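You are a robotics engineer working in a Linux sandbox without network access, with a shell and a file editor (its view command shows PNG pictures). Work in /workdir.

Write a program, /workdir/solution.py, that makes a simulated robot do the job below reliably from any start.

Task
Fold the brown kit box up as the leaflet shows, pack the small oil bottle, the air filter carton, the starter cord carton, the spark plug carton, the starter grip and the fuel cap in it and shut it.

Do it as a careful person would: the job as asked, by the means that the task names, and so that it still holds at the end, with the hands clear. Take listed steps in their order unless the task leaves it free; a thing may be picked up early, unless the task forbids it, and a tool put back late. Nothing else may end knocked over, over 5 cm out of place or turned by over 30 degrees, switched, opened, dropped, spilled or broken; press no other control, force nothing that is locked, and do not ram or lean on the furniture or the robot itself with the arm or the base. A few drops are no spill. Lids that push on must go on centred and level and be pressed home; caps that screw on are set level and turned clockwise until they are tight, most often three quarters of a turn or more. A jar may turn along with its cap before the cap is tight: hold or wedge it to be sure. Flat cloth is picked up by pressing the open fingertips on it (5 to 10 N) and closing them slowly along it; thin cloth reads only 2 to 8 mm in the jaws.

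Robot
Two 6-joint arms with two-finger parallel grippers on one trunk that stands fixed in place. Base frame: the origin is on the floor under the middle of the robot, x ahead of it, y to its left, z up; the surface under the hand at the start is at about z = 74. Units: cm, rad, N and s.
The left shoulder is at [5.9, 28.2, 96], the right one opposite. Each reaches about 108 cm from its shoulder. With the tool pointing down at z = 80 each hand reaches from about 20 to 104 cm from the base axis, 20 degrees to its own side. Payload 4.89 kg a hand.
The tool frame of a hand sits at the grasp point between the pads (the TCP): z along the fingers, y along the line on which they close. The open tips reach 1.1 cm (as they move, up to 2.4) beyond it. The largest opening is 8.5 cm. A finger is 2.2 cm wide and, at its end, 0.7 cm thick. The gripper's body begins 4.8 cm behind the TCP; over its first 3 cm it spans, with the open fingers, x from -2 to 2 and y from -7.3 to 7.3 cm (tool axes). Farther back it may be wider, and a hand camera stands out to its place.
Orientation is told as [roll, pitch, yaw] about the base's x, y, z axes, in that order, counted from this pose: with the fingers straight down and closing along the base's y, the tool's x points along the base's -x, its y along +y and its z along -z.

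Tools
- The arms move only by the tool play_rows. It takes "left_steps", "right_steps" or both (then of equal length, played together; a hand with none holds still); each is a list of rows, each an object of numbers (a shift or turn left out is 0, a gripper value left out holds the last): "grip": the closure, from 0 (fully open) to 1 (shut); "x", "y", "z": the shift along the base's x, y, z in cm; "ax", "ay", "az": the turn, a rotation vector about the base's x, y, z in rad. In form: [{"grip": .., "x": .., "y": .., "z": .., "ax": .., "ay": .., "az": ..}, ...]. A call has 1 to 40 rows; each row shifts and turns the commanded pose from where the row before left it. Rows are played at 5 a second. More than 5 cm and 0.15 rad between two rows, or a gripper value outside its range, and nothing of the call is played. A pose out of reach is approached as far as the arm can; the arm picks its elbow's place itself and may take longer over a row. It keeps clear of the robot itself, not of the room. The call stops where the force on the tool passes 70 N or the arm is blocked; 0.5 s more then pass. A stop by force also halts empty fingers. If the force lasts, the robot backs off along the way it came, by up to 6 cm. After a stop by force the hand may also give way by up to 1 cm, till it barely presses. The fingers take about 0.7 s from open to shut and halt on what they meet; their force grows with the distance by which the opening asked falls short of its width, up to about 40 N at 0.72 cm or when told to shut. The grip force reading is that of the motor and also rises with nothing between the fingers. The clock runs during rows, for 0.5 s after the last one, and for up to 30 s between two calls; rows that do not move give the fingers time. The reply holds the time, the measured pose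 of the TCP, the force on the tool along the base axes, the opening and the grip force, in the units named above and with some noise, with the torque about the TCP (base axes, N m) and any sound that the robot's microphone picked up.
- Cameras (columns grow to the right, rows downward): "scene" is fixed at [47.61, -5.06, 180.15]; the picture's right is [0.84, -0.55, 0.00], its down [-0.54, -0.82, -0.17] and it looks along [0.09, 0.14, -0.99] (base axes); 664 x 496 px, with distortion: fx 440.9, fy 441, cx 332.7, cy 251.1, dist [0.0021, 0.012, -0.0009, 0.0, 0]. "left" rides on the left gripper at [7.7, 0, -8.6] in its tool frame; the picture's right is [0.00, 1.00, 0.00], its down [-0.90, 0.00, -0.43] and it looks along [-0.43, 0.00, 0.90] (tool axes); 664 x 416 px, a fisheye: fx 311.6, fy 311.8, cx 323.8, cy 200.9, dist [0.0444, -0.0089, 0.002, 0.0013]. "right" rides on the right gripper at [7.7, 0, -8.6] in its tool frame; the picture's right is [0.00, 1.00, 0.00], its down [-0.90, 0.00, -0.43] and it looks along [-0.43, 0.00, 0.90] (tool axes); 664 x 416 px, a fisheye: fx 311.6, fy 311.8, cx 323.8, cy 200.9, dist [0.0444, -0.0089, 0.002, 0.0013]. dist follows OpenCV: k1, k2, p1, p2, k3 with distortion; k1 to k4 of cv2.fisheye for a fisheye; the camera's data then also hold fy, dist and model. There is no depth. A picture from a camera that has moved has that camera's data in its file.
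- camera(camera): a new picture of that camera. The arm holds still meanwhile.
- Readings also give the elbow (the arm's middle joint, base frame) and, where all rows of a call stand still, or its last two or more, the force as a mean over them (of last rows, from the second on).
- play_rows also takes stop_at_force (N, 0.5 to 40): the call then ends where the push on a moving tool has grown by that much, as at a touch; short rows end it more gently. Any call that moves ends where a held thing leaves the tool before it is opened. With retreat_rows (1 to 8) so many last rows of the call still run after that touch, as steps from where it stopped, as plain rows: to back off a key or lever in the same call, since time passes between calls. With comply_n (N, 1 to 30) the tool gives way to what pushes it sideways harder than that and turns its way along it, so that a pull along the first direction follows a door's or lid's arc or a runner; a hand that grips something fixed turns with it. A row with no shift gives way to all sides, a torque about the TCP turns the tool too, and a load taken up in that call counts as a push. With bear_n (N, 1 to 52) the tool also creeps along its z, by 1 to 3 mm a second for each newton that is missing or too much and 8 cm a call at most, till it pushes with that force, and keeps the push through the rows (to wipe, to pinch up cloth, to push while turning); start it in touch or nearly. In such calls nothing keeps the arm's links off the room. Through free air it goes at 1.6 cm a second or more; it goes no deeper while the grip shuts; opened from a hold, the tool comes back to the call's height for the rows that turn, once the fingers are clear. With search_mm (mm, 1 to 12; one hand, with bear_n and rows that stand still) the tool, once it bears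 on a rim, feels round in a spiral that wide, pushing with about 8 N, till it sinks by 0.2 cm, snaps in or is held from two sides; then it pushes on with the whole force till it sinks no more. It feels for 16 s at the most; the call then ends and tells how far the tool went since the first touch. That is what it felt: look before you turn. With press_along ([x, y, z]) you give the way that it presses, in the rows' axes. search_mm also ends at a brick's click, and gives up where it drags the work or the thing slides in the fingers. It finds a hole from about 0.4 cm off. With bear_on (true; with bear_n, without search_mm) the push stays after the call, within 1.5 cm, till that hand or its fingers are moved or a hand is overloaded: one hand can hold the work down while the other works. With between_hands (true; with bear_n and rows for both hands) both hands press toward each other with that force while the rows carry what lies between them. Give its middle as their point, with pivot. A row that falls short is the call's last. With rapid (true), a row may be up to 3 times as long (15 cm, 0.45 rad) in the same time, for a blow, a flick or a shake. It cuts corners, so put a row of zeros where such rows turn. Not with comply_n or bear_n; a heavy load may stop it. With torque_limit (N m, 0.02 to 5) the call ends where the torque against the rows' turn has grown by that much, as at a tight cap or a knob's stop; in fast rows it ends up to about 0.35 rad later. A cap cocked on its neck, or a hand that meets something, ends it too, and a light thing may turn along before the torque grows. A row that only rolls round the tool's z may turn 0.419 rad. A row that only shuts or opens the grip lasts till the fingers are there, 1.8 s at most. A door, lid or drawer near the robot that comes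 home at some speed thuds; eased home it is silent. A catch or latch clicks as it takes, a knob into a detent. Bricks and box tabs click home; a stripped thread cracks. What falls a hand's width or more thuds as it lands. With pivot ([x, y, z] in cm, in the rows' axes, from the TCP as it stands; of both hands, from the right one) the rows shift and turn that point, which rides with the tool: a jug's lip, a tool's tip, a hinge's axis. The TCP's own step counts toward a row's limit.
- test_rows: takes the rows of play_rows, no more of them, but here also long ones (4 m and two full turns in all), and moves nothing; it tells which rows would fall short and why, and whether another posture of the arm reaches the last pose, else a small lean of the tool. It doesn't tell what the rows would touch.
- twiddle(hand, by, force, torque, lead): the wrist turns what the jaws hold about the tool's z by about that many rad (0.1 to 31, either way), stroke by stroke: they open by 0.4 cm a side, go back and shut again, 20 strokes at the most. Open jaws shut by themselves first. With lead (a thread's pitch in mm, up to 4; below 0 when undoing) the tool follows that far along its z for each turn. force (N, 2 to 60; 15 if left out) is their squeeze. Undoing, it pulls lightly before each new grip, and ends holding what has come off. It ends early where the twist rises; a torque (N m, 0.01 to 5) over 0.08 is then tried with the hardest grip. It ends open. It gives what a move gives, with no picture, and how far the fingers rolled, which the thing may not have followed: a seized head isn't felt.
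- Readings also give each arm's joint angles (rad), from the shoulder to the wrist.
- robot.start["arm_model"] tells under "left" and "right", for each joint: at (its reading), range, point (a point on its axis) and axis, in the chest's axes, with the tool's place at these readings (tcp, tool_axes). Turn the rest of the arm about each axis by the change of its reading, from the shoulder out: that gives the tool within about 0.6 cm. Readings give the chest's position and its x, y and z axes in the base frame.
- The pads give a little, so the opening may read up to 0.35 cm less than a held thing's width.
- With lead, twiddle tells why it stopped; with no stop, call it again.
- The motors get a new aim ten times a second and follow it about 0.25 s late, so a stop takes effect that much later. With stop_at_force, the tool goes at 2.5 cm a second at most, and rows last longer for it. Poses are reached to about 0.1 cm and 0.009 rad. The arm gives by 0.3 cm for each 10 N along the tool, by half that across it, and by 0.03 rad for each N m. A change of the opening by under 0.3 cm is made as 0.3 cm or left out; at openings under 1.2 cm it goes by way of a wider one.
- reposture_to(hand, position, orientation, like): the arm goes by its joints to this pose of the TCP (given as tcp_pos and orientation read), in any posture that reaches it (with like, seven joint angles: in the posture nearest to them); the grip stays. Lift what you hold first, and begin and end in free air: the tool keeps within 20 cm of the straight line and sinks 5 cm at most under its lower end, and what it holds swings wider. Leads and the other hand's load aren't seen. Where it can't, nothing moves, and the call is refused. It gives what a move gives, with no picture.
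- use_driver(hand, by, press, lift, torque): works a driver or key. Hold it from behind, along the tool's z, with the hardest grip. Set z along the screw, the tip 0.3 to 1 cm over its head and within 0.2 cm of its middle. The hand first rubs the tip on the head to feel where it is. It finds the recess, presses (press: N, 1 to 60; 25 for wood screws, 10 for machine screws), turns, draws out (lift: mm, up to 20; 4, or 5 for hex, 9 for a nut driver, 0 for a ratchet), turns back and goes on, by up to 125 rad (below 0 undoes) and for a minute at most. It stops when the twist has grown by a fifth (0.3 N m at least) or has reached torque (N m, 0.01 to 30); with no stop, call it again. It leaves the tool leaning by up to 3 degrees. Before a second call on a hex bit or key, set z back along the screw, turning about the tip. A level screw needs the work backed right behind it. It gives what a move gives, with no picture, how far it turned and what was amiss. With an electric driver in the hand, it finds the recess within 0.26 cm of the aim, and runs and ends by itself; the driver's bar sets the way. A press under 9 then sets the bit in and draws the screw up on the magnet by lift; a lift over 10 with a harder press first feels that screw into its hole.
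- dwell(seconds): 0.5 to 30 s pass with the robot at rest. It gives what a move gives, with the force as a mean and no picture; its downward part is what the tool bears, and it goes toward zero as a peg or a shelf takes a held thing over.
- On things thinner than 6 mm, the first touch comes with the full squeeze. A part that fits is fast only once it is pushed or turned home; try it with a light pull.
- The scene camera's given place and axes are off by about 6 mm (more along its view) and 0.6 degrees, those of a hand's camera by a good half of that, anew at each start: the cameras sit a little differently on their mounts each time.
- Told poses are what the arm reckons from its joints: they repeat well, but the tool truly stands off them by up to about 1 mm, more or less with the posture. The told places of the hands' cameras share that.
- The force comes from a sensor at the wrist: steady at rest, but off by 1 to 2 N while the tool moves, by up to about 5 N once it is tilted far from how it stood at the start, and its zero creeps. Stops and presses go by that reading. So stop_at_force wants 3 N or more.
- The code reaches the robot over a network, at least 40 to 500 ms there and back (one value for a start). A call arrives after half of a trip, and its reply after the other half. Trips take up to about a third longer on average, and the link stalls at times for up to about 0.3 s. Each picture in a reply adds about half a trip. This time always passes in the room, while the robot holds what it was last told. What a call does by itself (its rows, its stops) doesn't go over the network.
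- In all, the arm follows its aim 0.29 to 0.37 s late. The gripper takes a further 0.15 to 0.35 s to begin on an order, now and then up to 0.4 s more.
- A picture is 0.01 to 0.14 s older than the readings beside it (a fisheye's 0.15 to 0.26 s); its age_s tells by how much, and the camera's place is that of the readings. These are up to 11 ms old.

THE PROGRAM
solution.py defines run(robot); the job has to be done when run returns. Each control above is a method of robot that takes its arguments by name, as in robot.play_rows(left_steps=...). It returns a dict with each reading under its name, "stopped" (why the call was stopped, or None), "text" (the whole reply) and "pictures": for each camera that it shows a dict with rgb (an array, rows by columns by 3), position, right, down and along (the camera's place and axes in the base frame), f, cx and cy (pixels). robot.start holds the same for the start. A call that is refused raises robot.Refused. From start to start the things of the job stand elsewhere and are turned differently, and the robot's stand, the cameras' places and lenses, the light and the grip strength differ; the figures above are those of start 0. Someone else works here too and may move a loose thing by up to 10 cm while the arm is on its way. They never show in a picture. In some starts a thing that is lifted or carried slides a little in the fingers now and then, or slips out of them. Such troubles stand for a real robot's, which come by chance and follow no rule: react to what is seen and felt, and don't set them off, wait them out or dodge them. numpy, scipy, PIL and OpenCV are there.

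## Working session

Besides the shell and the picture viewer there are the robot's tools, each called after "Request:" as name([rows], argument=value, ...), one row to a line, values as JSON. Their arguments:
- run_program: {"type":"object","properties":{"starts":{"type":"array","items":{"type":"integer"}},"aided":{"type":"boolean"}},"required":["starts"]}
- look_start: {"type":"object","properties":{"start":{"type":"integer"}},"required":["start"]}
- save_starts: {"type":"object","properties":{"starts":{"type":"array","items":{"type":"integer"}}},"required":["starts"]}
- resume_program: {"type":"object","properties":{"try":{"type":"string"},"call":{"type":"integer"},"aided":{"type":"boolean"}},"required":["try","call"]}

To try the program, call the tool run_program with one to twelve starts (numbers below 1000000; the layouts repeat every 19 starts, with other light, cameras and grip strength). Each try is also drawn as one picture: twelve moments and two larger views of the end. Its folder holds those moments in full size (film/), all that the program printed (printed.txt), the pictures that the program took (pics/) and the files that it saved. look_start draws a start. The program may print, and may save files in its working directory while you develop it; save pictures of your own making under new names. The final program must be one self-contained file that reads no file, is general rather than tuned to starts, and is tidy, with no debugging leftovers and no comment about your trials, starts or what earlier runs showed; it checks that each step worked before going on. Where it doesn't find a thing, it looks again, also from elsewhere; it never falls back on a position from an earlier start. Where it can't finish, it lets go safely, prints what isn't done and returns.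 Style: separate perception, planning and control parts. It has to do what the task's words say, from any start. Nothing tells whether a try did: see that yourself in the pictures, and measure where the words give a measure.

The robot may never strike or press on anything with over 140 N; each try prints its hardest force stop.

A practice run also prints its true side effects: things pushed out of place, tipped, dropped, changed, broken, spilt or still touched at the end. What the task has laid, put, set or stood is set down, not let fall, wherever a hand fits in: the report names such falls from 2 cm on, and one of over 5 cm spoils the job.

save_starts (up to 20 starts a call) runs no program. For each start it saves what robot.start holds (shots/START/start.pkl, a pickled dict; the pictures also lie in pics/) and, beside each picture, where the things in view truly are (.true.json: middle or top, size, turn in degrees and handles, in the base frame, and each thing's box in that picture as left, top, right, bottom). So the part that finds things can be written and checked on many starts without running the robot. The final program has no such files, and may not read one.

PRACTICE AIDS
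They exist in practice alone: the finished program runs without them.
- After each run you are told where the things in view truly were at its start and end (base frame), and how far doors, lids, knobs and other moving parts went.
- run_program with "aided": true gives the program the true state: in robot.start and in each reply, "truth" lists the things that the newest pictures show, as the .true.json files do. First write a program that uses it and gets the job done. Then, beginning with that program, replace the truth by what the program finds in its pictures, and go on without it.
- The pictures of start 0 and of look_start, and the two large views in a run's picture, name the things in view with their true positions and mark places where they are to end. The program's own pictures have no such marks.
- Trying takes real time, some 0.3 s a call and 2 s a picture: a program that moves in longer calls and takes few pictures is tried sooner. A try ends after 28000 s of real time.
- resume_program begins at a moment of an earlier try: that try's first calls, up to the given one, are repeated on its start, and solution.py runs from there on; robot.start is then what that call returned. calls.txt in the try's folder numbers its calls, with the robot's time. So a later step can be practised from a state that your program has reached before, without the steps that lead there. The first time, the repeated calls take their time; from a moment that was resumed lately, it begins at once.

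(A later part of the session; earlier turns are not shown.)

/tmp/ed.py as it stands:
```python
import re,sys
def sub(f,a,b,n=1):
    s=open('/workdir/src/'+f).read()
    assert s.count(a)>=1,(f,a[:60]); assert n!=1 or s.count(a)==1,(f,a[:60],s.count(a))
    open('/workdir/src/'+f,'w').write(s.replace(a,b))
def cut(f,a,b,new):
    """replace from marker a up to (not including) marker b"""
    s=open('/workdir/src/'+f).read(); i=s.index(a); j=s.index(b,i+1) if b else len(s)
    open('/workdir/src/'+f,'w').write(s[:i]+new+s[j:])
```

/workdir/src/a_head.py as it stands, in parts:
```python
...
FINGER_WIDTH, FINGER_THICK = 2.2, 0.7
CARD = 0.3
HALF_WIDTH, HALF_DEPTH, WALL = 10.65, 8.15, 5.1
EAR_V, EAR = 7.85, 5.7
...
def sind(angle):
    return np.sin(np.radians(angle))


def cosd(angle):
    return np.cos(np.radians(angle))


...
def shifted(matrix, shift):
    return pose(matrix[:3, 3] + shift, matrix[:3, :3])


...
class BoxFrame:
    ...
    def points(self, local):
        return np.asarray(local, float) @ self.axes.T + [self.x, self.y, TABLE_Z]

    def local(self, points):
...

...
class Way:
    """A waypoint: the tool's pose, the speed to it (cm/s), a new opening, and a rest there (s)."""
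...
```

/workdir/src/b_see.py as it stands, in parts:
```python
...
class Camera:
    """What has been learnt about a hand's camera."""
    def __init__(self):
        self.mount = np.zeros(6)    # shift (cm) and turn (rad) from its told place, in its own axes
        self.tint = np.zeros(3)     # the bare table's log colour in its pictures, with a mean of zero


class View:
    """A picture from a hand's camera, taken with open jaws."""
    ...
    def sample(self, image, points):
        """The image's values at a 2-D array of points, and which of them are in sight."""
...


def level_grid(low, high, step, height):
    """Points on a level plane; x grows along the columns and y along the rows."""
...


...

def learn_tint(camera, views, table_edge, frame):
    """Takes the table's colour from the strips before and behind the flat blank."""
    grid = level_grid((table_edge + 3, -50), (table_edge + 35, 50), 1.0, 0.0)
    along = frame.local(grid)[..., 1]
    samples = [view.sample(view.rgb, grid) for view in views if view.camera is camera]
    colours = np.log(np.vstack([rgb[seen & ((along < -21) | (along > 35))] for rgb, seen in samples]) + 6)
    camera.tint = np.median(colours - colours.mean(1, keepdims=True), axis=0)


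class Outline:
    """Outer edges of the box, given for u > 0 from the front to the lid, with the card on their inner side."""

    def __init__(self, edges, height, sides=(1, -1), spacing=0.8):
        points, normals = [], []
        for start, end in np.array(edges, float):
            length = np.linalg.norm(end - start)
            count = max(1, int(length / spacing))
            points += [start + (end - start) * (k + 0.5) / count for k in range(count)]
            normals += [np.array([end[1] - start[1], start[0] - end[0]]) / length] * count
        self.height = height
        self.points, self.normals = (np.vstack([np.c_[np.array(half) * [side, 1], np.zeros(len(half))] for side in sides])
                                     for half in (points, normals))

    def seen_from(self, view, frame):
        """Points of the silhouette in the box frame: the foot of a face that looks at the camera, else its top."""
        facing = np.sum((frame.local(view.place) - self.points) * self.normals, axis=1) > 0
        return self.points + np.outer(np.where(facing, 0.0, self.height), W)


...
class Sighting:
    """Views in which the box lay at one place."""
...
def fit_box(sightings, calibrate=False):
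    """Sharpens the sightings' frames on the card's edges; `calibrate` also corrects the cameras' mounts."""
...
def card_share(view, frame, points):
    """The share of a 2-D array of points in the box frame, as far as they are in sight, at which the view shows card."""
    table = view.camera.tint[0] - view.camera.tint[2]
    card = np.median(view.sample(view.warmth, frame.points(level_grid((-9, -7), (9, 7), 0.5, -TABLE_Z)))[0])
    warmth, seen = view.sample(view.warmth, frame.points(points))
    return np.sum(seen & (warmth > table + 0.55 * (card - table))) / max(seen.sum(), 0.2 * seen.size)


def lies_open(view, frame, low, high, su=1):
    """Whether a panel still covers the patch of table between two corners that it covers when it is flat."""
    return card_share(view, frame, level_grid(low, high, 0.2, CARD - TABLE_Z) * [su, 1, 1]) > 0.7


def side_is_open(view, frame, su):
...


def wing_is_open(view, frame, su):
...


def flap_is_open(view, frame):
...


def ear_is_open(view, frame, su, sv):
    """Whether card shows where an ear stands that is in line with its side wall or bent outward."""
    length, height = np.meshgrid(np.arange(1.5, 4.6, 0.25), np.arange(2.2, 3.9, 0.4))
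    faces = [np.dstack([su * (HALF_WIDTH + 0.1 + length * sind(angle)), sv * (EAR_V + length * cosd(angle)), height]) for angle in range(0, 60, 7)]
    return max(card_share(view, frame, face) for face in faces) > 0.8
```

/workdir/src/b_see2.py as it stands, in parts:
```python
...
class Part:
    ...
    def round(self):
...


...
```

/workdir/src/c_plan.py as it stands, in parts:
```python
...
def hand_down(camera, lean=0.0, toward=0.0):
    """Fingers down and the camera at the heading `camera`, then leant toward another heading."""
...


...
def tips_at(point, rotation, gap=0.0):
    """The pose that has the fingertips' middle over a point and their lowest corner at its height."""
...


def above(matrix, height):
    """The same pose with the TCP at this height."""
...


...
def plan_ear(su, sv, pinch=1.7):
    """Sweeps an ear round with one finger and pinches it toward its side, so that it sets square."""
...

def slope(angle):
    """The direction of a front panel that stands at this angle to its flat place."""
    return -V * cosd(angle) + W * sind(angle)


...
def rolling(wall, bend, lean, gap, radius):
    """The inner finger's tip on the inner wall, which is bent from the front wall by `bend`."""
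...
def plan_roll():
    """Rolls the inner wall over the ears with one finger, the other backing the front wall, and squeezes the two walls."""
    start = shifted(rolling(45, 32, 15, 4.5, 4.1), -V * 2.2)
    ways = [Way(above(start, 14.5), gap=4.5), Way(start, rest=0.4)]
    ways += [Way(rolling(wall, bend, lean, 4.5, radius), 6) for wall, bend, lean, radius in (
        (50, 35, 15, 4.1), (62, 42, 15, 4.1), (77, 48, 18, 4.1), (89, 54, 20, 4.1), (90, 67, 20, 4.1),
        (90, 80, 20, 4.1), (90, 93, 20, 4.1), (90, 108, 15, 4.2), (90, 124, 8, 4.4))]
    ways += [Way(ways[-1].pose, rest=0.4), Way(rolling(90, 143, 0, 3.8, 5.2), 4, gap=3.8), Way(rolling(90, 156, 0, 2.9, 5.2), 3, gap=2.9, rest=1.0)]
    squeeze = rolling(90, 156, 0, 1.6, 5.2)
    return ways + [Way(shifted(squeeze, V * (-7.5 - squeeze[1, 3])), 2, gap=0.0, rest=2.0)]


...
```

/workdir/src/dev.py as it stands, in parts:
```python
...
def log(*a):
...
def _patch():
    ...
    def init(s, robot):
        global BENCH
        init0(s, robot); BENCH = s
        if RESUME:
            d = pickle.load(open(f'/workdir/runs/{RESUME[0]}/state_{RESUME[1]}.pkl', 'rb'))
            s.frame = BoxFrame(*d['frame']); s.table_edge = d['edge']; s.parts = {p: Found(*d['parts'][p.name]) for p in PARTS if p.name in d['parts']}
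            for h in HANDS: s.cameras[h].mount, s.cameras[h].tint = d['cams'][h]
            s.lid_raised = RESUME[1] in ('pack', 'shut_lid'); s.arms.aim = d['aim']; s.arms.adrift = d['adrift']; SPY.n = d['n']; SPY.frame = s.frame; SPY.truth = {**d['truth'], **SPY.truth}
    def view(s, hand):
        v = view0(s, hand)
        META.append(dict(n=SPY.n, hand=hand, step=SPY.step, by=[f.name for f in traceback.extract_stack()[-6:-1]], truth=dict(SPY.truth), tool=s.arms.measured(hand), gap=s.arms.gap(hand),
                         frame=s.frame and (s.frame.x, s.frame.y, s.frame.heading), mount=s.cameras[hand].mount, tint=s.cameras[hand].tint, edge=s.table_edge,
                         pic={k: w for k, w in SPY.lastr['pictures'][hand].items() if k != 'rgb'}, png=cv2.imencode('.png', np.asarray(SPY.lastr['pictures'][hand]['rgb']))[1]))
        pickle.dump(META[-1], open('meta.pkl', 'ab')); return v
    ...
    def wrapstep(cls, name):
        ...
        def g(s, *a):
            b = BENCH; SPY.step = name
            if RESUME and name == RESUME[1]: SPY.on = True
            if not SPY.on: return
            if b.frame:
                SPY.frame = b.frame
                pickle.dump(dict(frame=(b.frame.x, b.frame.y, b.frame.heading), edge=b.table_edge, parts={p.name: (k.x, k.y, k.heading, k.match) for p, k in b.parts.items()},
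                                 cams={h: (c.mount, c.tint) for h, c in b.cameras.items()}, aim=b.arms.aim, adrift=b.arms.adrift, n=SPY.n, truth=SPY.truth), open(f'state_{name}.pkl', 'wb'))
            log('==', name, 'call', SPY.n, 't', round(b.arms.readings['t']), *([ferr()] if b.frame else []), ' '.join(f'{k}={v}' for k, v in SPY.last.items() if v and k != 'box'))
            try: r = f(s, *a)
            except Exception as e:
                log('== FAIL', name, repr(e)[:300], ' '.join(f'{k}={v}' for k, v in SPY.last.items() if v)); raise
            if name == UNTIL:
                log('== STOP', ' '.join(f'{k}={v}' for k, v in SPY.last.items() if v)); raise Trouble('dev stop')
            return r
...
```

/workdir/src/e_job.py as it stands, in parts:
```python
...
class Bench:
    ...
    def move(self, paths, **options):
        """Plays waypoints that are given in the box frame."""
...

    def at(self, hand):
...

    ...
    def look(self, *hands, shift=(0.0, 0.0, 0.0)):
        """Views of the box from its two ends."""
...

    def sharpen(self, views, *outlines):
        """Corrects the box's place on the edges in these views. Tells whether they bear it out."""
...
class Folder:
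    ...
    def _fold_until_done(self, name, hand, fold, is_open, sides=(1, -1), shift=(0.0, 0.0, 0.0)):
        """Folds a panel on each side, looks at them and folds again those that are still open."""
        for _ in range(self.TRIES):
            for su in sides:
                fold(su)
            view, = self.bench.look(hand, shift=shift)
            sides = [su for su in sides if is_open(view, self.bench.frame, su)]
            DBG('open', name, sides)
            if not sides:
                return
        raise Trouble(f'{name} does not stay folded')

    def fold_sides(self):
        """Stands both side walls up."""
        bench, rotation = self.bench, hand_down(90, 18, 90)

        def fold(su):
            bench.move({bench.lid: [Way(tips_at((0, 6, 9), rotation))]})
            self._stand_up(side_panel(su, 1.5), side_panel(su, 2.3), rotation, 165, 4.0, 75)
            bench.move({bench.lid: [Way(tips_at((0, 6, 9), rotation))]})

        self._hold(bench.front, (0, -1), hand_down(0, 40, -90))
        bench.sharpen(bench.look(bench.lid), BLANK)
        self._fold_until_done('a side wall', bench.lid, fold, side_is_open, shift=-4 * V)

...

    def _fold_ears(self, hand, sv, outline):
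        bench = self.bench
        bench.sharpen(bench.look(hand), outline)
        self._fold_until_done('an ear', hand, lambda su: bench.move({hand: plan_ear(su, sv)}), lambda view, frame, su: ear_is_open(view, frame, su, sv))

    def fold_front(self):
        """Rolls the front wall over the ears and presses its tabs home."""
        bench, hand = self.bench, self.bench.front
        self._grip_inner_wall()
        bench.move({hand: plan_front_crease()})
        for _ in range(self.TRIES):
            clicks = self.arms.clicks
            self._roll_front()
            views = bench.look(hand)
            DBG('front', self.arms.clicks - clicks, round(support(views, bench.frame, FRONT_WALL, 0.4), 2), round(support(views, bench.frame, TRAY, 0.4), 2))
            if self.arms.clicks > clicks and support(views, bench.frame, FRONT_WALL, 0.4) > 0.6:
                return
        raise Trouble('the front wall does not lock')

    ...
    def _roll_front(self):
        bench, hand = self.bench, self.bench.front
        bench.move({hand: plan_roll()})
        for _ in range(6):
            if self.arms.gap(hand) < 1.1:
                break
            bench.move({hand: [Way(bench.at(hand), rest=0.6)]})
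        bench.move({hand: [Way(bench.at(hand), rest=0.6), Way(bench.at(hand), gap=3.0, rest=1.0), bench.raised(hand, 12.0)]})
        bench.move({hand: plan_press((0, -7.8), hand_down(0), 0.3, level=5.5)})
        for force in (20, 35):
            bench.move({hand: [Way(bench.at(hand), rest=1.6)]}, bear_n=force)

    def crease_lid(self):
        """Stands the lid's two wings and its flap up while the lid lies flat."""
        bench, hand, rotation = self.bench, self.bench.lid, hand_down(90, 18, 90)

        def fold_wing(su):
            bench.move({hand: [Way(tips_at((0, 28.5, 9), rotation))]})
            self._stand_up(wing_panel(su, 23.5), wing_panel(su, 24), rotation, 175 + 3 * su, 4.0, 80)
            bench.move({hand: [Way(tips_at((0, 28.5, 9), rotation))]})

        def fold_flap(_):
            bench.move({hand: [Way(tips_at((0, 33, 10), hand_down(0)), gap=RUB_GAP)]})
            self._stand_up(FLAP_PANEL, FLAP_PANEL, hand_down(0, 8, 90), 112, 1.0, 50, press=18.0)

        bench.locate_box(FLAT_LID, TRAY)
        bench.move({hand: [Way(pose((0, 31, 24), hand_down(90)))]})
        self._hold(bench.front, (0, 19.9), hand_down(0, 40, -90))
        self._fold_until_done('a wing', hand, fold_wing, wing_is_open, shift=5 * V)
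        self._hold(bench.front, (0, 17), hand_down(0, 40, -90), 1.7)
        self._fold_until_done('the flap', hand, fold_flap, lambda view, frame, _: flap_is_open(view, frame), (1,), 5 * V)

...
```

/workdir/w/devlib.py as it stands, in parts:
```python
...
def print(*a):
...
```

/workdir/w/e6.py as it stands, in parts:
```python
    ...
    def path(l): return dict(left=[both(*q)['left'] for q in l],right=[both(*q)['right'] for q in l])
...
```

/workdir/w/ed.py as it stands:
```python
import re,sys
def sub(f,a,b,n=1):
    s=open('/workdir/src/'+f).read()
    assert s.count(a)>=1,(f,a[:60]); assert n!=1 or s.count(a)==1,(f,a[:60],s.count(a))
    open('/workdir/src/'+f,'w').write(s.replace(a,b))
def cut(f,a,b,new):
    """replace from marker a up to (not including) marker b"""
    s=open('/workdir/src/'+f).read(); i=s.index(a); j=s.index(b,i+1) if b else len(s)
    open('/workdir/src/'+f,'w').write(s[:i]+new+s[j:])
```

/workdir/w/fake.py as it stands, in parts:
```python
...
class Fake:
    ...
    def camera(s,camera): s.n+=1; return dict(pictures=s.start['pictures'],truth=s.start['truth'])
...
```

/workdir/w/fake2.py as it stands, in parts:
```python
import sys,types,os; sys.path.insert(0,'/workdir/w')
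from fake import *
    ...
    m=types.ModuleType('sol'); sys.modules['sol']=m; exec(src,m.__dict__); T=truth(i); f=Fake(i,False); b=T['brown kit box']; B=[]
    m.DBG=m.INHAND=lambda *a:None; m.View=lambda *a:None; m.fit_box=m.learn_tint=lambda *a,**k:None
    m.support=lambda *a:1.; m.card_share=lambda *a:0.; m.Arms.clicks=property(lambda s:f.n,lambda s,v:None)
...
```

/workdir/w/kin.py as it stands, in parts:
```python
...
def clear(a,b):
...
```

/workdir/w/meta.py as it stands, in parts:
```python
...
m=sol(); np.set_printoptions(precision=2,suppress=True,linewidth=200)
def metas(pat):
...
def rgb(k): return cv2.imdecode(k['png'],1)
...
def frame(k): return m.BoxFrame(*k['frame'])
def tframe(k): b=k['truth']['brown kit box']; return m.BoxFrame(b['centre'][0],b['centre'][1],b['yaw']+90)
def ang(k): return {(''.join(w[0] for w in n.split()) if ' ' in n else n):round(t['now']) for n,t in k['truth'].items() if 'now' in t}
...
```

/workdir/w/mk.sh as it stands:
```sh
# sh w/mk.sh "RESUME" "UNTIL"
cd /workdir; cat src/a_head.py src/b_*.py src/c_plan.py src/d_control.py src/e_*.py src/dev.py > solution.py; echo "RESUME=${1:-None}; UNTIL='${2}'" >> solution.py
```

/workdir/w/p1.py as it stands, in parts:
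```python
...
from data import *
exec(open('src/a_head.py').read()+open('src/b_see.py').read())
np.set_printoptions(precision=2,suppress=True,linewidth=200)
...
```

```bash
cd /workdir; grep -h '>> slide' runs/042_*/log.txt | awk '{printf "%.2f/%.2f ",$3,$4}'; echo; for s in 0 4 1; do echo "# $s"; sed -n '/== fold_ears/,/== fold_front/p' runs/042_start$s/log.txt | grep -v shot | cut -c1-170 | head -9; done; echo; tail -22 runs/042_start8/log.txt | grep -v shot| cut -c1-150 | head -14; grep -n -A14 'def lift' w/lib1.py | head -24; grep -n -A8 'def flap' w/lib1.py
```

```text
1.20/0.49 2.00/0.34 1.20/0.71 1.20/0.94 1.20/0.38 
# 0
== fold_ears call 73 t 164 err(0.1,0.0,-0.4) lfe=-21 rbe=-19 rs=85 ls=86 rfe=-19 lf=1 lbe=-21
#74  166s R(-0.0,19.5,28.0) F(-0,-0,0) g8.5/0 
>> sharpen True err(-0.0,-0.1,-0.3) [1.0]
#76  172s R(9.1,7.6,5.0) F(0,0,-0) g3.4/0 !! stopped in row 24 (left hand): the force on the tool passed its limit at 70 N (the readings are from rbe=15 fw=1 rs=94 box=(6
== FAIL fold_ears Trouble('stopped in row 24 (left hand): the force on the tool passed its limit at 70 N (the readings are from after the stop); the commanded pose is now
== END t 172 lfe=-21 rbe=15 rs=94 fw=1 ls=86 box=(64.2, 7.6, 74.1, 179.0, 0) rfe=-19 lf=1 lbe=-21
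== parts oil[-7.1, 43.6, 1.0] filt[-3.5, -35.3, 1.0] cord[6.0, -28.4, 1.0] plug[-11.2, -23.3, 1.1] star[1.9, 48.2, 0.9] fuel[6.8, 56.7, 1.1]
# 4
== fold_ears call 61 t 138 err(0.1,-0.1,-0.0) rfe=-26 lfe=-16 ls=85 rs=87 rbe=-26 lbe=-16
#62  140s R(-0.1,19.5,28.0) F(1,0,-0) g8.5/0 
>> sharpen True err(-0.0,-0.1,-0.1) [0.88]
#64  146s R(9.3,7.3,5.1) F(1,-2,0) g3.0/24 !! stopped in row 26 (left hand): the force on the tool passed its limit at 70 N (the readings are from rbe=-1 rs=88 box=(55.4,
== FAIL fold_ears Trouble('stopped in row 26 (left hand): the force on the tool passed its limit at 70 N (the readings are from after the stop); the commanded pose is now
== END t 146 rfe=-26 box=(55.4, 8.7, 74.2, -180.0, 0) lfe=-16 ls=85 rs=88 rbe=-1 lbe=-16
== parts oil[-20.7, 51.1, 1.0] filt[-26.2, -23.0, 1.0] cord[-1.3, -31.3, 1.0] plug[8.6, -30.3, 1.1] star[-25.7, 36.9, 0.9] fuel[-0.7, 39.5, 1.0]
# 1
== fold_ears call 49 t 116 err(0.1,-0.1,0.6) rbe=-25 lfe=-24 rfe=-25 rs=87 ls=86 lbe=-24
#50  118s R(0.1,19.5,28.0) F(0,-0,0) g8.5/0 
>> sharpen True err(-0.1,-0.1,0.5) [0.98]
#52  128s R(10.0,5.5,10.0) F(0,-1,-1) g1.7/0 rbe=7 fw=1 box=(59.4, 8.7, 74.1, 179.0, 0)
#53  137s R(-10.3,5.4,9.9) F(0,-0,0) g1.7/0 lbe=86
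#54  140s R(-0.1,19.4,27.9) F(0,-0,-0) g8.5/0 lbe=85
>> open an ear []
#56  144s L(-0.0,-15.9,18.4) F(0,-0,0) g0.0/20 fw=0 lfe=-23 box=(59.3, 8.6, 74.2, 179.0, 0)
#57  148s R(-0.2,3.3,2.8) F(5,-0,34) g0.0/15 box=(59.3, 8.6, 74.1, 179.0, 0)

#120  332s R(-7.9,24.8,3.5) F(-2,0,3) g0.0/23 llw=168
#121  335s R(-11.8,24.8,11.0) F(-0,-0,-1) g0.0/22 llw=97
#122  337s R(-0.0,29.3,11.7) F(-0,-0,-1) g0.0/22 
#123  339s R(0.0,24.5,28.0) F(-1,-0,-0) g8.5/0 
>> open a wing [1, -1]
#125  341s R(-0.1,29.3,11.7) F(-0,-0,-1) g8.5/0 
#126  344s R(10.9,23.5,1.8) F(7,-2,-1) g7.1/4 
#127  347s R(10.9,23.5,1.7) F(14,-1,0) g7.3/8 
#128  351s R(8.7,23.5,4.8) F(-0,-0,0) g7.0/0 
#129  352s R(12.1,23.5,3.8) F(-1,0,-1) g7.0/0 
#130  354s R(11.0,23.5,1.8) F(5,-2,0) g7.1/3 
#131  357s R(10.9,23.5,1.7) F(14,-1,-0) g7.3/8 
#132  360s R(8.7,23.5,4.8) F(-0,-0,-0) g7.0/0 
#133  362s R(12.1,23.6,3.9) F(-1,0,-0) g7.0/0 
2:def lift(x,k,p,cam,N=15,end=56):
3-    h=getattr(x,k); pa=[float(a) for a in x.frame.axes@-p.out]
4-    x.go('to',**{k:[Way(above(p.approach(cam)[0].pose,7),gap=RUB_GAP)]+p.approach(cam)[1:]})
5-    for attempt in range(3):
6-        x.go('bear',**{k:[Way(x.at(k),rest=1.2)]},bear_n=N,press_along=pa)
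7-        d=(x.frame.local_pose(x.arms.measured(h))-p.pad(cam,p.length,0))[:3,3]@p.out
8-        x.spy.tag=f'd={d:.2f} '
9-        w=p.rub_up(x.at(k),end)
10-        x.go('rub',**{k:w})
11-        f=x.arms.force(h)
12-        back=w[2].pose
13-        x.go('release',**{k:[Way(shifted(w[4].pose,p.out*.3+W*.3),10),Way(shifted(back,p.out*1.8+W*.6),10)]})
14-        df=np.linalg.norm(f-x.arms.force(h)); x.spy.tag=f'df={df:.1f} '
15-        if df>2: return
16-        x.go('again',**{k:p.approach(cam)[1:]})
94:def flap(x,end=112):
95-    p=Panel(np.array([0,FLAP_V,0.]),V,FLAP)
96-    x.go('away',L=[Way(tips_at([-4,31,10],hand_down(45))),Way(tips_at([0,33,10],hand_down(0)),gap=RUB_GAP)])
97-    x.go('hold',F=[x.up('F',6)]+plan_hold([0,17],hand_down(0,40,-90),1.7)[1:])
98-    lift(x,'L',p,0,18)
99-    over(x,'L',p,hand_down(0,8,90),end,1,50)
100-def raise_lid(x):
101-    x.spy.always=('bw','lid','lf')
102-    x.go('hold',F=[x.up('F',11)]+plan_hold([0,4],hand_down(0,35,-90),1.5))
```

```bash
cd /workdir; ls runs/042_start4/film | head -20; grep -n '^#6[34]' runs/042_start4/log.txt | cut -c1-400; sed -n '64p' runs/042_start4/calls.txt | cut -c1-300; python -c "
from PIL import Image
im=Image.open('runs/042_start4/film.png'); print(im.size)"
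```

```text
00_0s.png
01_14s.png
02_25s.png
03_37s.png
04_54s.png
05_68s.png
06_73s.png
07_91s.png
08_107s.png
09_122s.png
10_138s.png
11_147s.png
76:#63  shot right 
78:#64  146s R(9.3,7.3,5.1) F(1,-2,0) g3.0/24 !! stopped in row 26 (left hand): the force on the tool passed its limit at 70 N (the readings are from rbe=-1 rs=88 box=(55.4, 8.7, 74.2, -180.0, 0)
64 146.5 s play_rows
(1280, 1000)
```

View /workdir/runs/042_start4/film/11_147s.png

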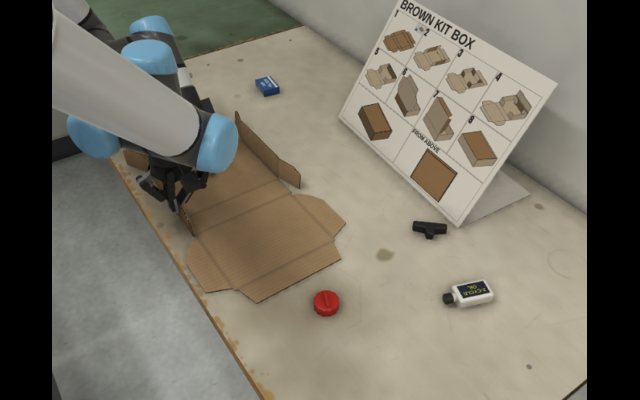

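```bash
cd /workdir; grep -n -A16 '^def plan_ear' w/lib1.py w/devlib.py w/g*.py w/f*.py w/e*.py 2>/dev/null | head -40; grep -l 'sweep' runs/0[23]*/log.txt | tail -3
```

```text
runs/026_start4/log.txt
runs/027_start23/log.txt
runs/027_start4/log.txt
```

```bash
cd /workdir; grep -l 'plan_ear' w/* runs/02[67]*/* 2>/dev/null; grep -h -E 'sweep|pinch|off' runs/027_start4/log.txt | head -12 | cut -c1-170; grep -h -A14 '^def plan_ear' $(grep -l '^def plan_ear' w/* runs/02[67]*/* 2>/dev/null | head -1) /dev/null; for s in 3 5 8 9 11; do sed -n '/== fold_ears/,/== fold_front/p' runs/042_start$s/log.txt | grep -E 'g1\.[0-9]' | cut -c1-100; done
```

```text
w/f1.py
w/f3.py
w/lib1.py
runs/026_start3/solution.py
runs/026_start4/solution.py
runs/027_start23/solution.py
runs/027_start4/solution.py
#26 sweep 66s R(-9.1,7.4,5.0) F(1,1,0) g5.0 lbe=113 ls=91
#27 pinch 69s R(-10.1,5.5,5.3) F(1,1,0) g1.7 lbe=159 ls=88
#28 off 70s R(-10.2,5.5,10.0) F(1,-0,0) g1.7 lbe=88 ls=85
#29 sweep 75s R(9.0,7.4,5.0) F(1,1,1) g5.1 rbe=111 rs=92 lbe=87
#30 pinch 77s R(10.1,5.5,5.3) F(1,1,0) g1.7 !! stopped in row 5 (right hand): the held thing left the tool; the commanded pose is now the measured  rbe=158 rs=87 box=(64.
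#32 off 80s R(10.1,5.6,10.0) F(1,-0,0) g1.6 rbe=90
#36 sweep 91s L(-9.1,-7.5,4.9) F(-0,-1,0) g5.1 lfe=111 ls=91
#37 pinch 94s L(-10.2,-5.5,5.2) F(0,-0,-0) g1.8 lfe=157 ls=89
#38 off 96s L(-10.1,-5.6,10.0) F(0,-0,-0) g1.8 lfe=87 ls=86
#39 sweep 100s L(9.0,-7.4,4.9) F(0,-1,-0) g5.1 rfe=116 rs=92 box=(64.6, 8.5, 74.1, -180.0, 0)
#40 pinch 103s L(10.1,-5.5,5.2) F(-1,-1,0) g1.7 rfe=161 rs=86 lfe=86
#41 off 104s L(10.1,-5.5,10.0) F(-0,-0,-0) g1.6 rfe=89 rs=85
def plan_ear(su, sv, pinch=1.7):
    """Sweeps an ear round with one finger and pinches it toward its side, so that it sets square."""
    rotation, gap, radius, height = hand_down(90 * sv), 5.0, 3.0, 2.8

    def jaws(outward, along, width):
        return tips_at([su * (HALF_WIDTH + outward), sv * (EAR_V + along), height], rotation, width)

    def sweeping(angle):
        return jaws(0.2 + gap / 2 + FINGER_THICK * cosd(angle) - radius * sind(angle), radius * cosd(angle) + FINGER_WIDTH / 2, gap)

    start = shifted(sweeping(0), su * U * 4.0)
    ways = [Way(above(start, 10), gap=gap), Way(start)]
    ways += [Way(sweeping(angle), 9) for angle in (0, 25, 50, 75, 90)]
    ways += [Way(jaws(-0.3, -0.1, gap), 7), Way(jaws(-1.6, -0.4, gap), 7)]
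    ways += [Way(jaws(-1.0, -1.3, 3.2), 5, gap=3.2), Way(jaws(0.35 - pinch / 2, -2.3, pinch), 3, gap=pinch, rest=1.4)]
#39  98s R(10.2,5.6,10.0) F(-0,0,-0) g1.8/0 rbe=86 rs=87
#40  108s R(-10.2,5.6,10.0) F(1,-1,-1) g1.7/0 lbe=86 ls=87 rbe=85
#47  130s L(10.1,-5.5,9.9) F(1,-0,-0) g1.7/0 rfe=87 box=(59.5, 0.4, 74.1, 179.0, 0)
#48  139s L(-10.2,-5.6,10.0) F(0,-0,0) g1.6/0 lfe=87 rfe=86
#46  115s R(10.1,5.6,10.0) F(-0,1,-0) g1.7/0 rbe=4 fw=1 ls=88 box=(51.0, 2.8, 74.1, 175.0, 0)
#47  124s R(-10.2,5.6,10.0) F(-1,0,-0) g1.7/0 lbe=85 ls=89 box=(50.9, 2.8, 74.1, 175.0, 0)
#50  137s R(10.1,5.6,10.0) F(-0,-0,-0) g1.7/0 rbe=84 rs=86 box=(50.9, 2.7, 74.1, 175.0, 0)
#57  160s L(10.1,-5.5,10.0) F(0,0,-1) g1.7/0 rfe=87 rs=88 fw=0 box=(50.9, 2.7, 74.1, 175.0, 0)
#58  169s L(-10.1,-5.5,10.0) F(0,0,-0) g1.7/0 lfe=87 rfe=86
#74  170s R(10.2,5.6,10.0) F(-0,-0,-0) g1.7/0 rbe=88
#75  180s R(-10.1,5.6,10.0) F(0,0,-0) g1.8/0 lbe=86 rbe=87
#82  204s L(10.1,-5.6,10.0) F(1,-0,-1) g1.7/0 rfe=86 rs=87
#83  213s L(-10.2,-5.6,9.9) F(0,0,-0) g1.6/0 lfe=87
#51  137s R(10.2,5.6,10.0) F(-0,0,-0) g1.7/0 rbe=87 rs=87
#52  147s R(-10.2,5.6,10.0) F(-0,-0,-0) g1.7/0 lbe=87 ls=87 rbe=86
#59  172s L(10.1,-5.5,10.0) F(-0,-0,-1) g1.7/0 rfe=87 box=(69.8, 3.2, 74.1, -178.0, 0)
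#60  181s L(-10.2,-5.6,10.0) F(-0,-0,-1) g1.7/0 lfe=87 rfe=86
#93  208s R(10.1,5.6,10.0) F(0,1,0) g1.7/0 fw=1 rbe=12 box=(54.3, 0.1, 74.1, 180.0, 0)
#94  218s R(-10.2,5.6,10.0) F(-0,-0,-0) g1.7/0 lbe=86 box=(54.3, 0.0, 74.1, 180.0, 0)
#101  240s L(10.1,-5.5,9.9) F(-0,-0,-1) g1.7/0 rfe=87 wt=1 box=(54.7, -0.3, 74.1, 180.0, 0)
#102  250s L(-10.2,-5.5,9.9) F(-0,1,-1) g1.7/0 lfe=84 ls=90 rfe=86 box=(54.6, -0.3, 74.1, 180.0, 0)
```

```bash
cd /workdir; for s in 3 5 8; do echo "# $s"; sed -n '/== fold_front/,/== crease_lid/p' runs/042_start$s/log.txt | grep -v shot | sed 's/; the commanded pose is now the measured//; s/box=([^)]*)//; s/stopped in //' | cut -c1-175 | sed -n '6,15p'; done
```

```text
# 3
#55  162s L(-0.0,-16.3,3.6) F(2,-1,0) g0.3/16 iw=5 wt=40 fw=2
#56  171s L(-0.1,-12.4,10.2) F(1,-1,-0) g4.5/0 iw=1 wt=28 fw=45 rs=86 
#57  172s L(-0.1,-13.0,13.8) F(0,-0,-0) g4.5/0 
#58  180s L(-0.1,-6.9,3.9) F(2,-1,4) g2.8/4 !! row 32 (left hand): the held thing left the tool  iw=55 wt=98 fw=90 lfe=92 rfe=92
#59  183s L(-0.1,-7.3,3.8) F(-4,4,3) g2.3/18 R(-0.2,3.5,2.8) F(3,1,36) g0.0/11 iw=64 fw=89 wt=96 rfe=90 lfe=90
#60  184s L(-0.1,-7.3,3.8) F(-4,4,3) g2.3/18 iw=65 wt=95
#61  186s L(-0.1,-7.3,3.8) F(-4,4,3) g2.3/17 iw=66
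#62  188s L(-0.1,-7.3,3.8) F(-4,3,4) g2.3/17 wt=94
#63  189s L(-0.1,-7.3,3.8) F(-2,3,5) g2.2/17 iw=67
#64  191s L(-0.1,-7.3,3.8) F(-3,2,5) g2.2/17 iw=68 wt=93
# 5
#65  193s L(-0.0,-16.3,3.6) F(0,0,1) g0.3/26 iw=6 wt=40 fw=2
#66  201s L(-0.0,-12.3,10.3) F(0,0,-0) g4.5/0 iw=2 wt=28 fw=45 rs=87 ls=88 
#67  203s L(-0.1,-13.0,13.8) F(-0,0,-0) g4.5/0 
#68  210s L(-0.1,-6.8,3.8) F(1,-0,1) g2.9/3 !! row 31 (left hand): the held thing left the tool  iw=54 wt=98 fw=90 rfe=90 lfe=90
#69  214s L(-0.0,-7.8,3.8) F(-2,-7,3) g0.9/32 R(-0.1,3.8,2.9) F(2,1,42) g0.0/22 iw=109 wt=71
#70  217s L(0.1,-7.5,12.0) F(-0,0,-0) g3.0/0 wt=77 iw=102 rs=90 ls=90
#71  218s L(-0.1,-7.8,7.8) F(1,-1,5) g0.0/24 !! heard: click, click wt=82 iw=98
#72  221s L(-0.1,-7.8,7.8) F(6,-0,20) g0.0/22 wt=86 iw=93
#73  224s L(-0.1,-7.7,7.7) F(11,-2,37) g0.0/23 wt=92 iw=87
#74  228s L(0.2,-9.2,27.2) F(0,-0,-1) g8.5/0 fw=89
# 8
#90  238s L(-0.1,-16.3,3.6) F(1,2,1) g0.3/23 iw=9 wt=38
#91  247s L(0.0,-12.4,10.2) F(0,-0,-0) g4.5/0 iw=3 wt=26 fw=44 rs=86
#92  248s L(-0.0,-13.1,13.7) F(0,-0,-0) g4.5/0 
#93  257s L(-0.1,-7.3,3.8) F(-2,4,4) g1.8/27 iw=88 fw=89 wt=80 rfe=90 lfe=90
#94  259s L(-0.1,-7.5,3.8) F(-2,-1,5) g1.4/28 iw=102 wt=72
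#95  260s L(-0.1,-7.7,3.8) F(-2,-5,5) g0.9/27 iw=109 fw=90 wt=71
#96  264s L(0.0,-7.6,12.1) F(0,0,-0) g3.0/0 wt=76 iw=103 ls=90 rs=89
#97  266s L(-0.1,-7.9,7.8) F(2,0,4) g0.0/21 wt=80 iw=99
#98  268s L(-0.0,-7.9,7.7) F(5,-1,20) g0.0/18 !! heard: click, click wt=81 iw=98
#99  271s L(-0.1,-7.8,7.7) F(9,0,34) g0.0/18 wt=87 iw=92 
```

```bash
cd /workdir; cat > /tmp/e1.py <<'EOF'
import sys; sys.path.insert(0,'/workdir/w')
from ed import *
sub('b_see.py','''with a mean of zero
''','''with a mean of zero
        self.card_warmth = 0.0      # the warmth from which on a pixel shows card and not table
''')
cut('b_see.py','def learn_tint(','class Outline','''def learn_colours(camera, views, table_edge, frame):
    """Takes the card's colour from the flat blank, and the table's from the strips before and behind it."""
    grid = level_grid((table_edge + 3, -50), (table_edge + 35, 50), 1.0, 0.0)
    across, along, _ = np.moveaxis(frame.local(grid), -1, 0)
    samples = [view.sample(view.rgb, grid) for view in views if view.camera is camera]
    table, card = (np.log(np.vstack([rgb[seen & region] for rgb, seen in samples]) + 6)
                   for region in (abs(along - 7) > 28, (abs(across) < 9) & (abs(along - 7) < 22)))
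    camera.tint = np.median(table - table.mean(1, keepdims=True), axis=0)
    camera.card_warmth = 0.45 * (camera.tint[0] - camera.tint[2]) + 0.55 * np.median(card[:, 0] - card[:, 2])


''')
cut('b_see.py','    table = view.camera.tint[0]','def lies_open','''    warmth, seen = view.sample(view.warmth, frame.points(points))
    return np.sum(seen & (warmth > view.camera.card_warmth)) / max(seen.sum(), 0.2 * seen.size)


''')
sub('b_see.py','range(0, 60, 7)','range(-12, 60, 7)')
sub('e_job.py','learn_tint','learn_colours')
sub('dev.py',"s.cameras[h].mount, s.cameras[h].tint = d['cams'][h]","s.cameras[h].mount, s.cameras[h].tint, s.cameras[h].card_warmth = (*d['cams'][h], d['cams'][h][1][0] - d['cams'][h][1][2] + .25)[:3]")
sub('dev.py',"(c.mount, c.tint) for","(c.mount, c.tint, c.card_warmth) for")
sub('dev.py',"tint=s.cameras[hand].tint,","tint=s.cameras[hand].tint, card=s.cameras[hand].card_warmth,")
cut('c_plan.py','def plan_ear(','def slope(','''def plan_ear(su, sv, pinch=1.7):
    """Sweeps an ear round with one finger and pinches it toward its side, so that it sets square.

    The sweep begins low and far out: a push higher up tips the side wall in, and the ear then catches on the card below it.
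    """
    rotation, gap = hand_down(90 * sv), 5.0

    def jaws(across, along, width, height=2.8):
        return tips_at([su * (HALF_WIDTH + across), sv * (EAR_V + along), height], rotation, width)

    def sweeping(angle):
        radius, height = np.interp(angle, [45, 80], [3.8, 3.0]), np.interp(angle, [45, 80], [1.2, 2.8])
        return jaws(0.2 + gap / 2 + FINGER_THICK * cosd(angle) - radius * sind(angle), radius * cosd(angle) + FINGER_WIDTH / 2, gap, height)

    start = shifted(sweeping(0), su * U * 2.5)
    ways = [Way(above(start, 10), gap=0.0, rest=0.4), Way(shifted(start, W * 0.3)), Way(shifted(start, W * 0.3), gap=gap, rest=0.6)]
    ways += [Way(sweeping(angle), 6) for angle in (0, 22, 45, 62, 78, 90)]
    ways += [Way(jaws(-0.3, -0.1, gap), 7), Way(jaws(-1.6, -0.4, gap), 7, rest=0.4)]
    ways += [Way(jaws(-1.0, -1.3, 3.2), 5, gap=3.2), Way(jaws(0.35 - pinch / 2, -2.3, pinch), 3, gap=pinch, rest=2.0)]
    return ways + [Way(above(ways[-1].pose, 10), 12)]


''')
EOF
python /tmp/e1.py; sed -i 's/m.learn_tint/m.learn_colours/' w/fake2.py
cat >> w/meta.py <<'EOF'
_card={}
def view(k):
    c=m.Camera(); c.mount,c.tint=k['mount'],k['tint']; c.card_warmth=k.get('card') or _card.get((k['run'],k['hand']),0); return m.View({**k['pic'],'rgb':rgb(k)},c)
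EOF
cat > /tmp/t1.py <<'EOF'
import sys; sys.path.insert(0,'/workdir/w')
from meta import *
import meta
cs=m.card_share; L=[]
def c2(*a): r=cs(*a); L.append(r); return r
m.card_share=c2
def val(f,*a): L.clear(); f(*a); return round(float(max(L)),2)
for s in range(12):
    K=list(metas(f'042_start{s}')); first=[k for k in K if k['step']!='survey'][0]; out=''
    for h in m.HANDS:
        c=m.Camera(); c.mount=first['mount']*0; vs=[m.View({**k['pic'],'rgb':rgb(k)},c) for k in K if k['step']=='survey' and k['hand']==h]
        m.learn_colours(c,vs,first['edge'],tframe(K[1])); meta._card[K[0]['run'],h]=c.card_warmth; out+='%.2f/%.2f '%(c.tint[0]-c.tint[2],c.card_warmth)
    for k in K:
        if '_fold_until_done' not in k['by']: continue
        v=view(k); f=frame(k); sv=1 if k['hand']==f.lid_hand else -1; a=ang(k)
        if k['step']=='fold_sides': out+=' S%s'%[val(m.side_is_open,v,f,su) for su in (1,-1)]
        if k['step']=='fold_ears': out+=' E%s%s'%([val(m.ear_is_open,v,f,su,sv) for su in(1,-1)],[a[n] for n in (('rbe','lbe') if sv>0 else ('rfe','lfe'))])
        if k['step']=='crease_lid': out+=' W%s F%s'%([val(m.wing_is_open,v,f,su) for su in (1,-1)],val(m.flap_is_open,v,f))
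    print(s,out)
EOF
python /tmp/t1.py
```

```text
0 0.12/0.28 0.14/0.31  S[0.02, 0.0]
1 0.15/0.31 0.13/0.29  S[0.04, 0.0] E[1.0, 0.05][7, 85] E[0.34, 0.31][85, 86] W[0.1, 0.0] F1.0
2 0.25/0.41 0.14/0.30  S[0.08, 0.0] E[1.0, 0.09][10, 83] E[0.22, 0.37][85, 86] W[0.17, 0.0] F1.0
3 0.18/0.34 0.16/0.32  S[0.2, 0.0] E[0.05, 0.22][85, 85] E[0.38, 0.29][86, 86]
4 0.23/0.39 0.22/0.38  S[0.21, 0.0]
5 0.15/0.31 0.15/0.31  S[0.23, 0.0] E[1.0, 0.14][4, 84] E[0.12, 0.15][84, 84] E[0.2, 0.37][86, 86] W[0.08, 0.0] F1.0
6 0.21/0.38 0.15/0.31  S[0.16, 0.0] E[0.18, 0.09][86, 86] E[0.29, 0.37][87, 87] W[0.0, 0.0] F1.0 W[0.0, 0.0] F1.0
7 0.21/0.37 0.14/0.30  S[0.0, 0.0] E[0.09, 0.11][86, 85] E[0.88, 0.35][86, 87] W[0.1, 0.0] F1.0
8 0.13/0.29 0.14/0.30  S[0.15, 0.0] E[0.38, 0.14][87, 85] E[0.29, 0.37][86, 86] W[0.08, 0.0] F1.0
9 0.11/0.27 0.11/0.27  S[0.09, 0.0] E[0.12, 0.17][86, 86] E[0.2, 0.45][86, 86] W[0.0, 0.0] F1.0
10 0.15/0.31 0.25/0.41  S[0.0, 0.0] E[0.15, 0.14][87, 86] E[0.35, 0.32][86, 86] W[0.23, 0.0] F1.0
11 0.08/0.24 0.10/0.25  S[0.02, 0.03] E[1.0, 0.26][12, 85] E[0.26, 0.83][86, 84] W[0.1, 0.0] F1.0
```

```bash
cd /workdir; sed -i 's/^    print(s,out)//; s/^        if k\[.step.\]==.fold_ears.:.*/        if k["step"]=="fold_ears":\n            for su in (1,-1):\n                if val(m.ear_is_open,v,f,su,sv)>.5: print(s,sv,su,np.array(L),f.local([tframe(k).x,tframe(k).y,74]),f.heading-tframe(k).heading)/' /tmp/t1.py; python /tmp/t1.py | grep .
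```

```text
1 1 1 [1.   0.98 0.62 0.29 0.12 0.11 0.2  0.14 0.06 0.05 0.06] [-0.25 -0.8   0.  ] -357.4855723523828
2 1 1 [1.   0.65 0.22 0.06 0.   0.03 0.08 0.09 0.11 0.14 0.15] [-0.3  -0.87  0.  ] -357.55156398163723
5 1 1 [1.   1.   0.85 0.45 0.22 0.09 0.03 0.08 0.06 0.03 0.08] [-0.33 -0.46  0.  ] -357.9243360588529
7 -1 1 [0.29 0.08 0.38 0.88 0.63 0.37 0.22 0.09 0.05 0.   0.  ] [0.02 0.01 0.  ] 0.491824041942607
11 1 1 [1.   0.89 0.45 0.22 0.09 0.15 0.22 0.25 0.2  0.22 0.22] [-0.22 -0.14  0.  ] -359.8211228075312
11 -1 -1 [0.83 0.37 0.   0.   0.   0.   0.   0.   0.   0.   0.  ] [-0.29  0.49  0.  ] -359.8583274753529
```

```bash
cd /workdir; cat > /tmp/t3.py <<'EOF'
import sys; sys.path.insert(0,'/workdir/w')
from meta import *
import meta
D=[]
for s in range(12):
    K=list(metas(f'042_start{s}')); first=[k for k in K if k['step']!='survey'][0]
    for h in m.HANDS:
        c=m.Camera(); vs=[m.View({**k['pic'],'rgb':rgb(k)},c) for k in K if k['step']=='survey' and k['hand']==h]
        m.learn_colours(c,vs,first['edge'],tframe(K[1])); meta._card[K[0]['run'],h]=c.card_warmth
    for k in K:
        if k['step']!='fold_ears': continue
        v=view(k); f=frame(k); sv=1 if k['hand']==f.lid_hand else -1; a=ang(k)
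        sg=m.Sighting([v],(m.FLAT_LID if sv>0 else m.FLAT_FRONT,),f); m.fit_box([sg]); f=sg.frame
        for su in (1,-1): D.append((v,f,su,sv,a[('r' if su*f.side>0 else 'l')+('be' if sv>0 else 'fe')]))
for L0,L1,h0,h1 in ((1.5,4.6,2.2,3.9),(1.5,4.6,1.4,4.3),(1,4.6,1.0,4.3),(1,4.1,1.8,4.7)):
    l,h=np.meshgrid(np.arange(L0,L1,.25),np.arange(h0,h1,.4))
    r=[(max(m.card_share(v,f,np.dstack([su*(10.75+l*m.sind(a)),sv*(7.85+l*m.cosd(a)),h])) for a in range(-10,60,5)),t) for v,f,su,sv,t in D]
    print(np.sort([x for x,t in r if t<30])[:6],np.sort([x for x,t in r if t>30])[-6:])
EOF
python /tmp/t3.py
```

```text
[1. 1. 1. 1. 1. 1.] [0.28 0.31 0.35 0.35 0.37 0.91]
[1. 1. 1. 1. 1. 1.] [0.32 0.33 0.33 0.34 0.34 0.68]
[1. 1. 1. 1. 1. 1.] [0.35 0.36 0.36 0.36 0.37 0.56]
[1. 1. 1. 1. 1. 1.] [0.25 0.25 0.28 0.32 0.35 0.64]
```

```bash
cd /workdir; cat > /tmp/e1.py <<'EOF'
import sys; sys.path.insert(0,'/workdir/w')
from ed import *
sub('b_see.py','np.arange(1.5, 4.6, 0.25), np.arange(2.2, 3.9, 0.4)','np.arange(1.0, 4.6, 0.25), np.arange(1.0, 4.3, 0.4)')
sub('b_see.py','range(-12, 60, 7)','range(-10, 60, 5)')
sub('b_see.py','for face in faces) > 0.8','for face in faces) > 0.85')
cut('e_job.py','    def _fold_ears(','    def fold_front(','''    def _fold_ears(self, hand, sv, outline):
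        bench = self.bench

        def is_open(view, su):
            bench.sharpen([view], outline)
            return ear_is_open(view, bench.frame, su, sv)

        bench.sharpen(bench.look(hand), outline)
        self._fold_until_done('an ear', hand, lambda su: bench.move({hand: plan_ear(su, sv)}), is_open)

''')
sub('e_job.py','is_open(view, self.bench.frame, su)]','is_open(view, su)]')
sub('e_job.py','fold, side_is_open,','fold, lambda view, su: side_is_open(view, bench.frame, su),')
sub('e_job.py','fold_wing, wing_is_open,','fold_wing, lambda view, su: wing_is_open(view, bench.frame, su),')
sub('e_job.py','lambda view, frame, _: flap_is_open(view, frame)','lambda view, _: flap_is_open(view, bench.frame)')
sub('c_plan.py','''    squeeze = rolling(90, 156, 0, 1.6, 5.2)
    return ways + [Way(shifted(squeeze, V * (-7.5 - squeeze[1, 3])), 2, gap=0.0, rest=2.0)]
''','''    return ways + [Way(squeezing(3.5), 2, gap=3.5, rest=0.4)]


def squeezing(gap, lean=0.0):
    """The jaws across the front wall and the foot of the inner wall."""
    return tips_at((0.0, -HALF_DEPTH - CARD + gap / 2, CARD + 0.3), hand_down(0, lean, -90), gap)
''')
sub('c_plan.py','gap=2.9, rest=1.0)]','gap=2.9, rest=0.6)]')
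cut('e_job.py','        for _ in range(6):\n            if self.arms.gap(hand) < 1.1','        bench.move({hand: [Way(bench.at(hand), rest=0.6), Way(bench.at(hand), gap=3.0','''        bench.move({hand: [Way(squeezing(2.2), 3, gap=0.0, rest=0.6)]})
        for _ in range(20):
            if self.arms.gap(hand) < 1.1:
                break
            bench.move({hand: [Way(squeezing(self.arms.gap(hand) - 0.5), 2, rest=0.6)]})
''')
EOF
python /tmp/e1.py; grep '^== fold_front' runs/042_start3/log.txt | cut -c1-40; sh w/mk.sh "('042_start3','fold_front')"; cat > w/lg.sh <<'EOF'
# sh w/lg.sh DIR FROM TO WIDTH
sed -n "/== $2/,/== ${3:-END}/p" /workdir/runs/$1/log.txt | grep -v ' shot ' | sed 's/; the commanded pose is now the measured//; s/stopped in //; s/np.float64//g; s/-0,/0,/g; s/-0)/0)/g' | cut -c1-${4:-170}
EOF
```

```text
== fold_front call 50 t 142 err(0.1,0.1,
```

Request:
resume_program(try="042_start3", call=50, aided=true)

```text
start 3: the program ran to its end; ended at 525 s after 169 calls; force stops 0; side effects: none; picture: runs/043_start3/film.png
truly, at the start (base frame, cm): brown kit box middle [63.8, 0.4, 74.1], turned 175.0 degrees; small oil bottle middle [67.3, -43.8, 75.0], turned -121.0 degrees; brown kit box inside top [63.8, 0.2, 74.3], turned 175.0 degrees; air filter carton middle [61.5, 29.9, 75.0], turned -140.0 degrees; starter cord carton middle [76.8, 22.8, 75.0], turned 122.0 degrees; spark plug carton middle [50.1, 30.6, 75.1], turned 68.0 degrees; starter grip middle [83.0, -34.8, 74.9], turned 67.0 degrees; fuel cap middle [51.3, -42.6, 75.0], turned -44.0 degrees; brown kit box inner wall middle [65.2, 16.8, 74.1], turned to -0.0 degrees (shut 90.0, open 0.0); brown kit box wall top middle [65.0, 14.0, 74.1], turned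 to -0.0 degrees (shut 90.0, open 0.0); brown kit box front wall middle [64.7, 11.1, 74.1], turned to -0.0 degrees (shut 90.0, open 0.0); brown kit box right lid wing middle [49.8, -19.7, 74.1], turned to 0.0 degrees (shut 90.0, open 0.0); brown kit box left front ear middle [77.9, 9.9, 74.1], turned to -0.0 degrees (shut 90.0, open 0.0); brown kit box right front ear middle [51.6, 12.3, 74.1], turned to -0.0 degrees (shut 90.0, open 0.0); brown kit box lid middle [61.9, -20.4, 74.1], turned to 0.0 degrees (shut 90.0, open 0.0); brown kit box right back ear middle [49.7, -9.1, 74.1], turned to 0.0 degrees (shut 90.0, open 0.0)
truly, at the end (base frame, cm): brown kit box middle [59.7, 0.8, 74.1], turned 179.0 degrees; small oil bottle middle [64.4, -2.4, 75.3], turned 179.0 degrees; brown kit box inside top [59.7, 0.6, 74.3], turned 179.0 degrees; air filter carton middle [53.4, -1.8, 75.3], turned 179.0 degrees; starter cord carton middle [65.6, 3.5, 75.3], turned 89.0 degrees; spark plug carton middle [58.1, 2.7, 75.4], turned 88.0 degrees; starter grip middle [53.8, 3.9, 75.2], turned 89.0 degrees; fuel cap middle [51.3, -42.6, 75.0], turned -44.0 degrees; brown kit box left lid wing middle [69.5, -17.6, 82.7], turned to 95.2 degrees (shut 90.0, open 0.0); brown kit box lid flap middle [59.4, -25.0, 87.0], turned to 50.6 degrees (shut 90.0, open 0.0); box leaflet middle [96.6, 6.5, 87.3], turned -106.0 degrees; brown kit box lid middle [59.5, -18.2, 80.9], turned to -0.4 degrees (shut 90.0, open 0.0); brown kit box left back ear middle [67.5, -7.3, 76.7], turned to 85.4 degrees (shut 90.0, open 0.0); brown kit box wall top middle [59.8, 8.7, 79.2], turned to 93.0 degrees (shut 90.0, open 0.0); brown kit box left side middle [70.4, 0.7, 76.7], turned to 89.5 degrees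 (shut 90.0, open 0.0); brown kit box front wall middle [59.8, 9.0, 76.7], turned to 89.5 degrees (shut 90.0, open 0.0)
truly, parts that move: brown kit box inner wall turns from 90 (shut) to 0 (open) degrees: -0 at the start, -0 to 108.9 on the way, 86.2 at the end; brown kit box wall top turns from 90 (shut) to 0 (open) degrees: -0 at the start, -0 to 98 on the way, 93 at the end; brown kit box front wall turns from 90 (shut) to 0 (open) degrees: -0 at the start, -0 to 90.5 on the way, 89.5 at the end; brown kit box right lid wing turns from 90 (shut) to 0 (open) degrees: 0 at the start, 0 to 171.1 on the way, 98.9 at the end; brown kit box left front ear turns from 90 (shut) to 0 (open) degrees: -0 at the start, -51.1 to 91.7 on the way, 89.6 at the end; brown kit box right front ear turns from 90 (shut) to 0 (open) degrees: -0 at the start, -50.1 to 91.7 on the way, 89.6 at the end; brown kit box lid turns from 90 (shut) to 0 (open) degrees: 0 at the start, -0.4 to 0.2 on the way, -0.4 at the end; brown kit box right back ear turns from 90 (shut) to 0 (open) degrees: 0 at the start, -50 to 89.1 on the way, 85.3 at the end
Stopped because the starter grip was not found. Not done: packing, shutting the lid.
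```

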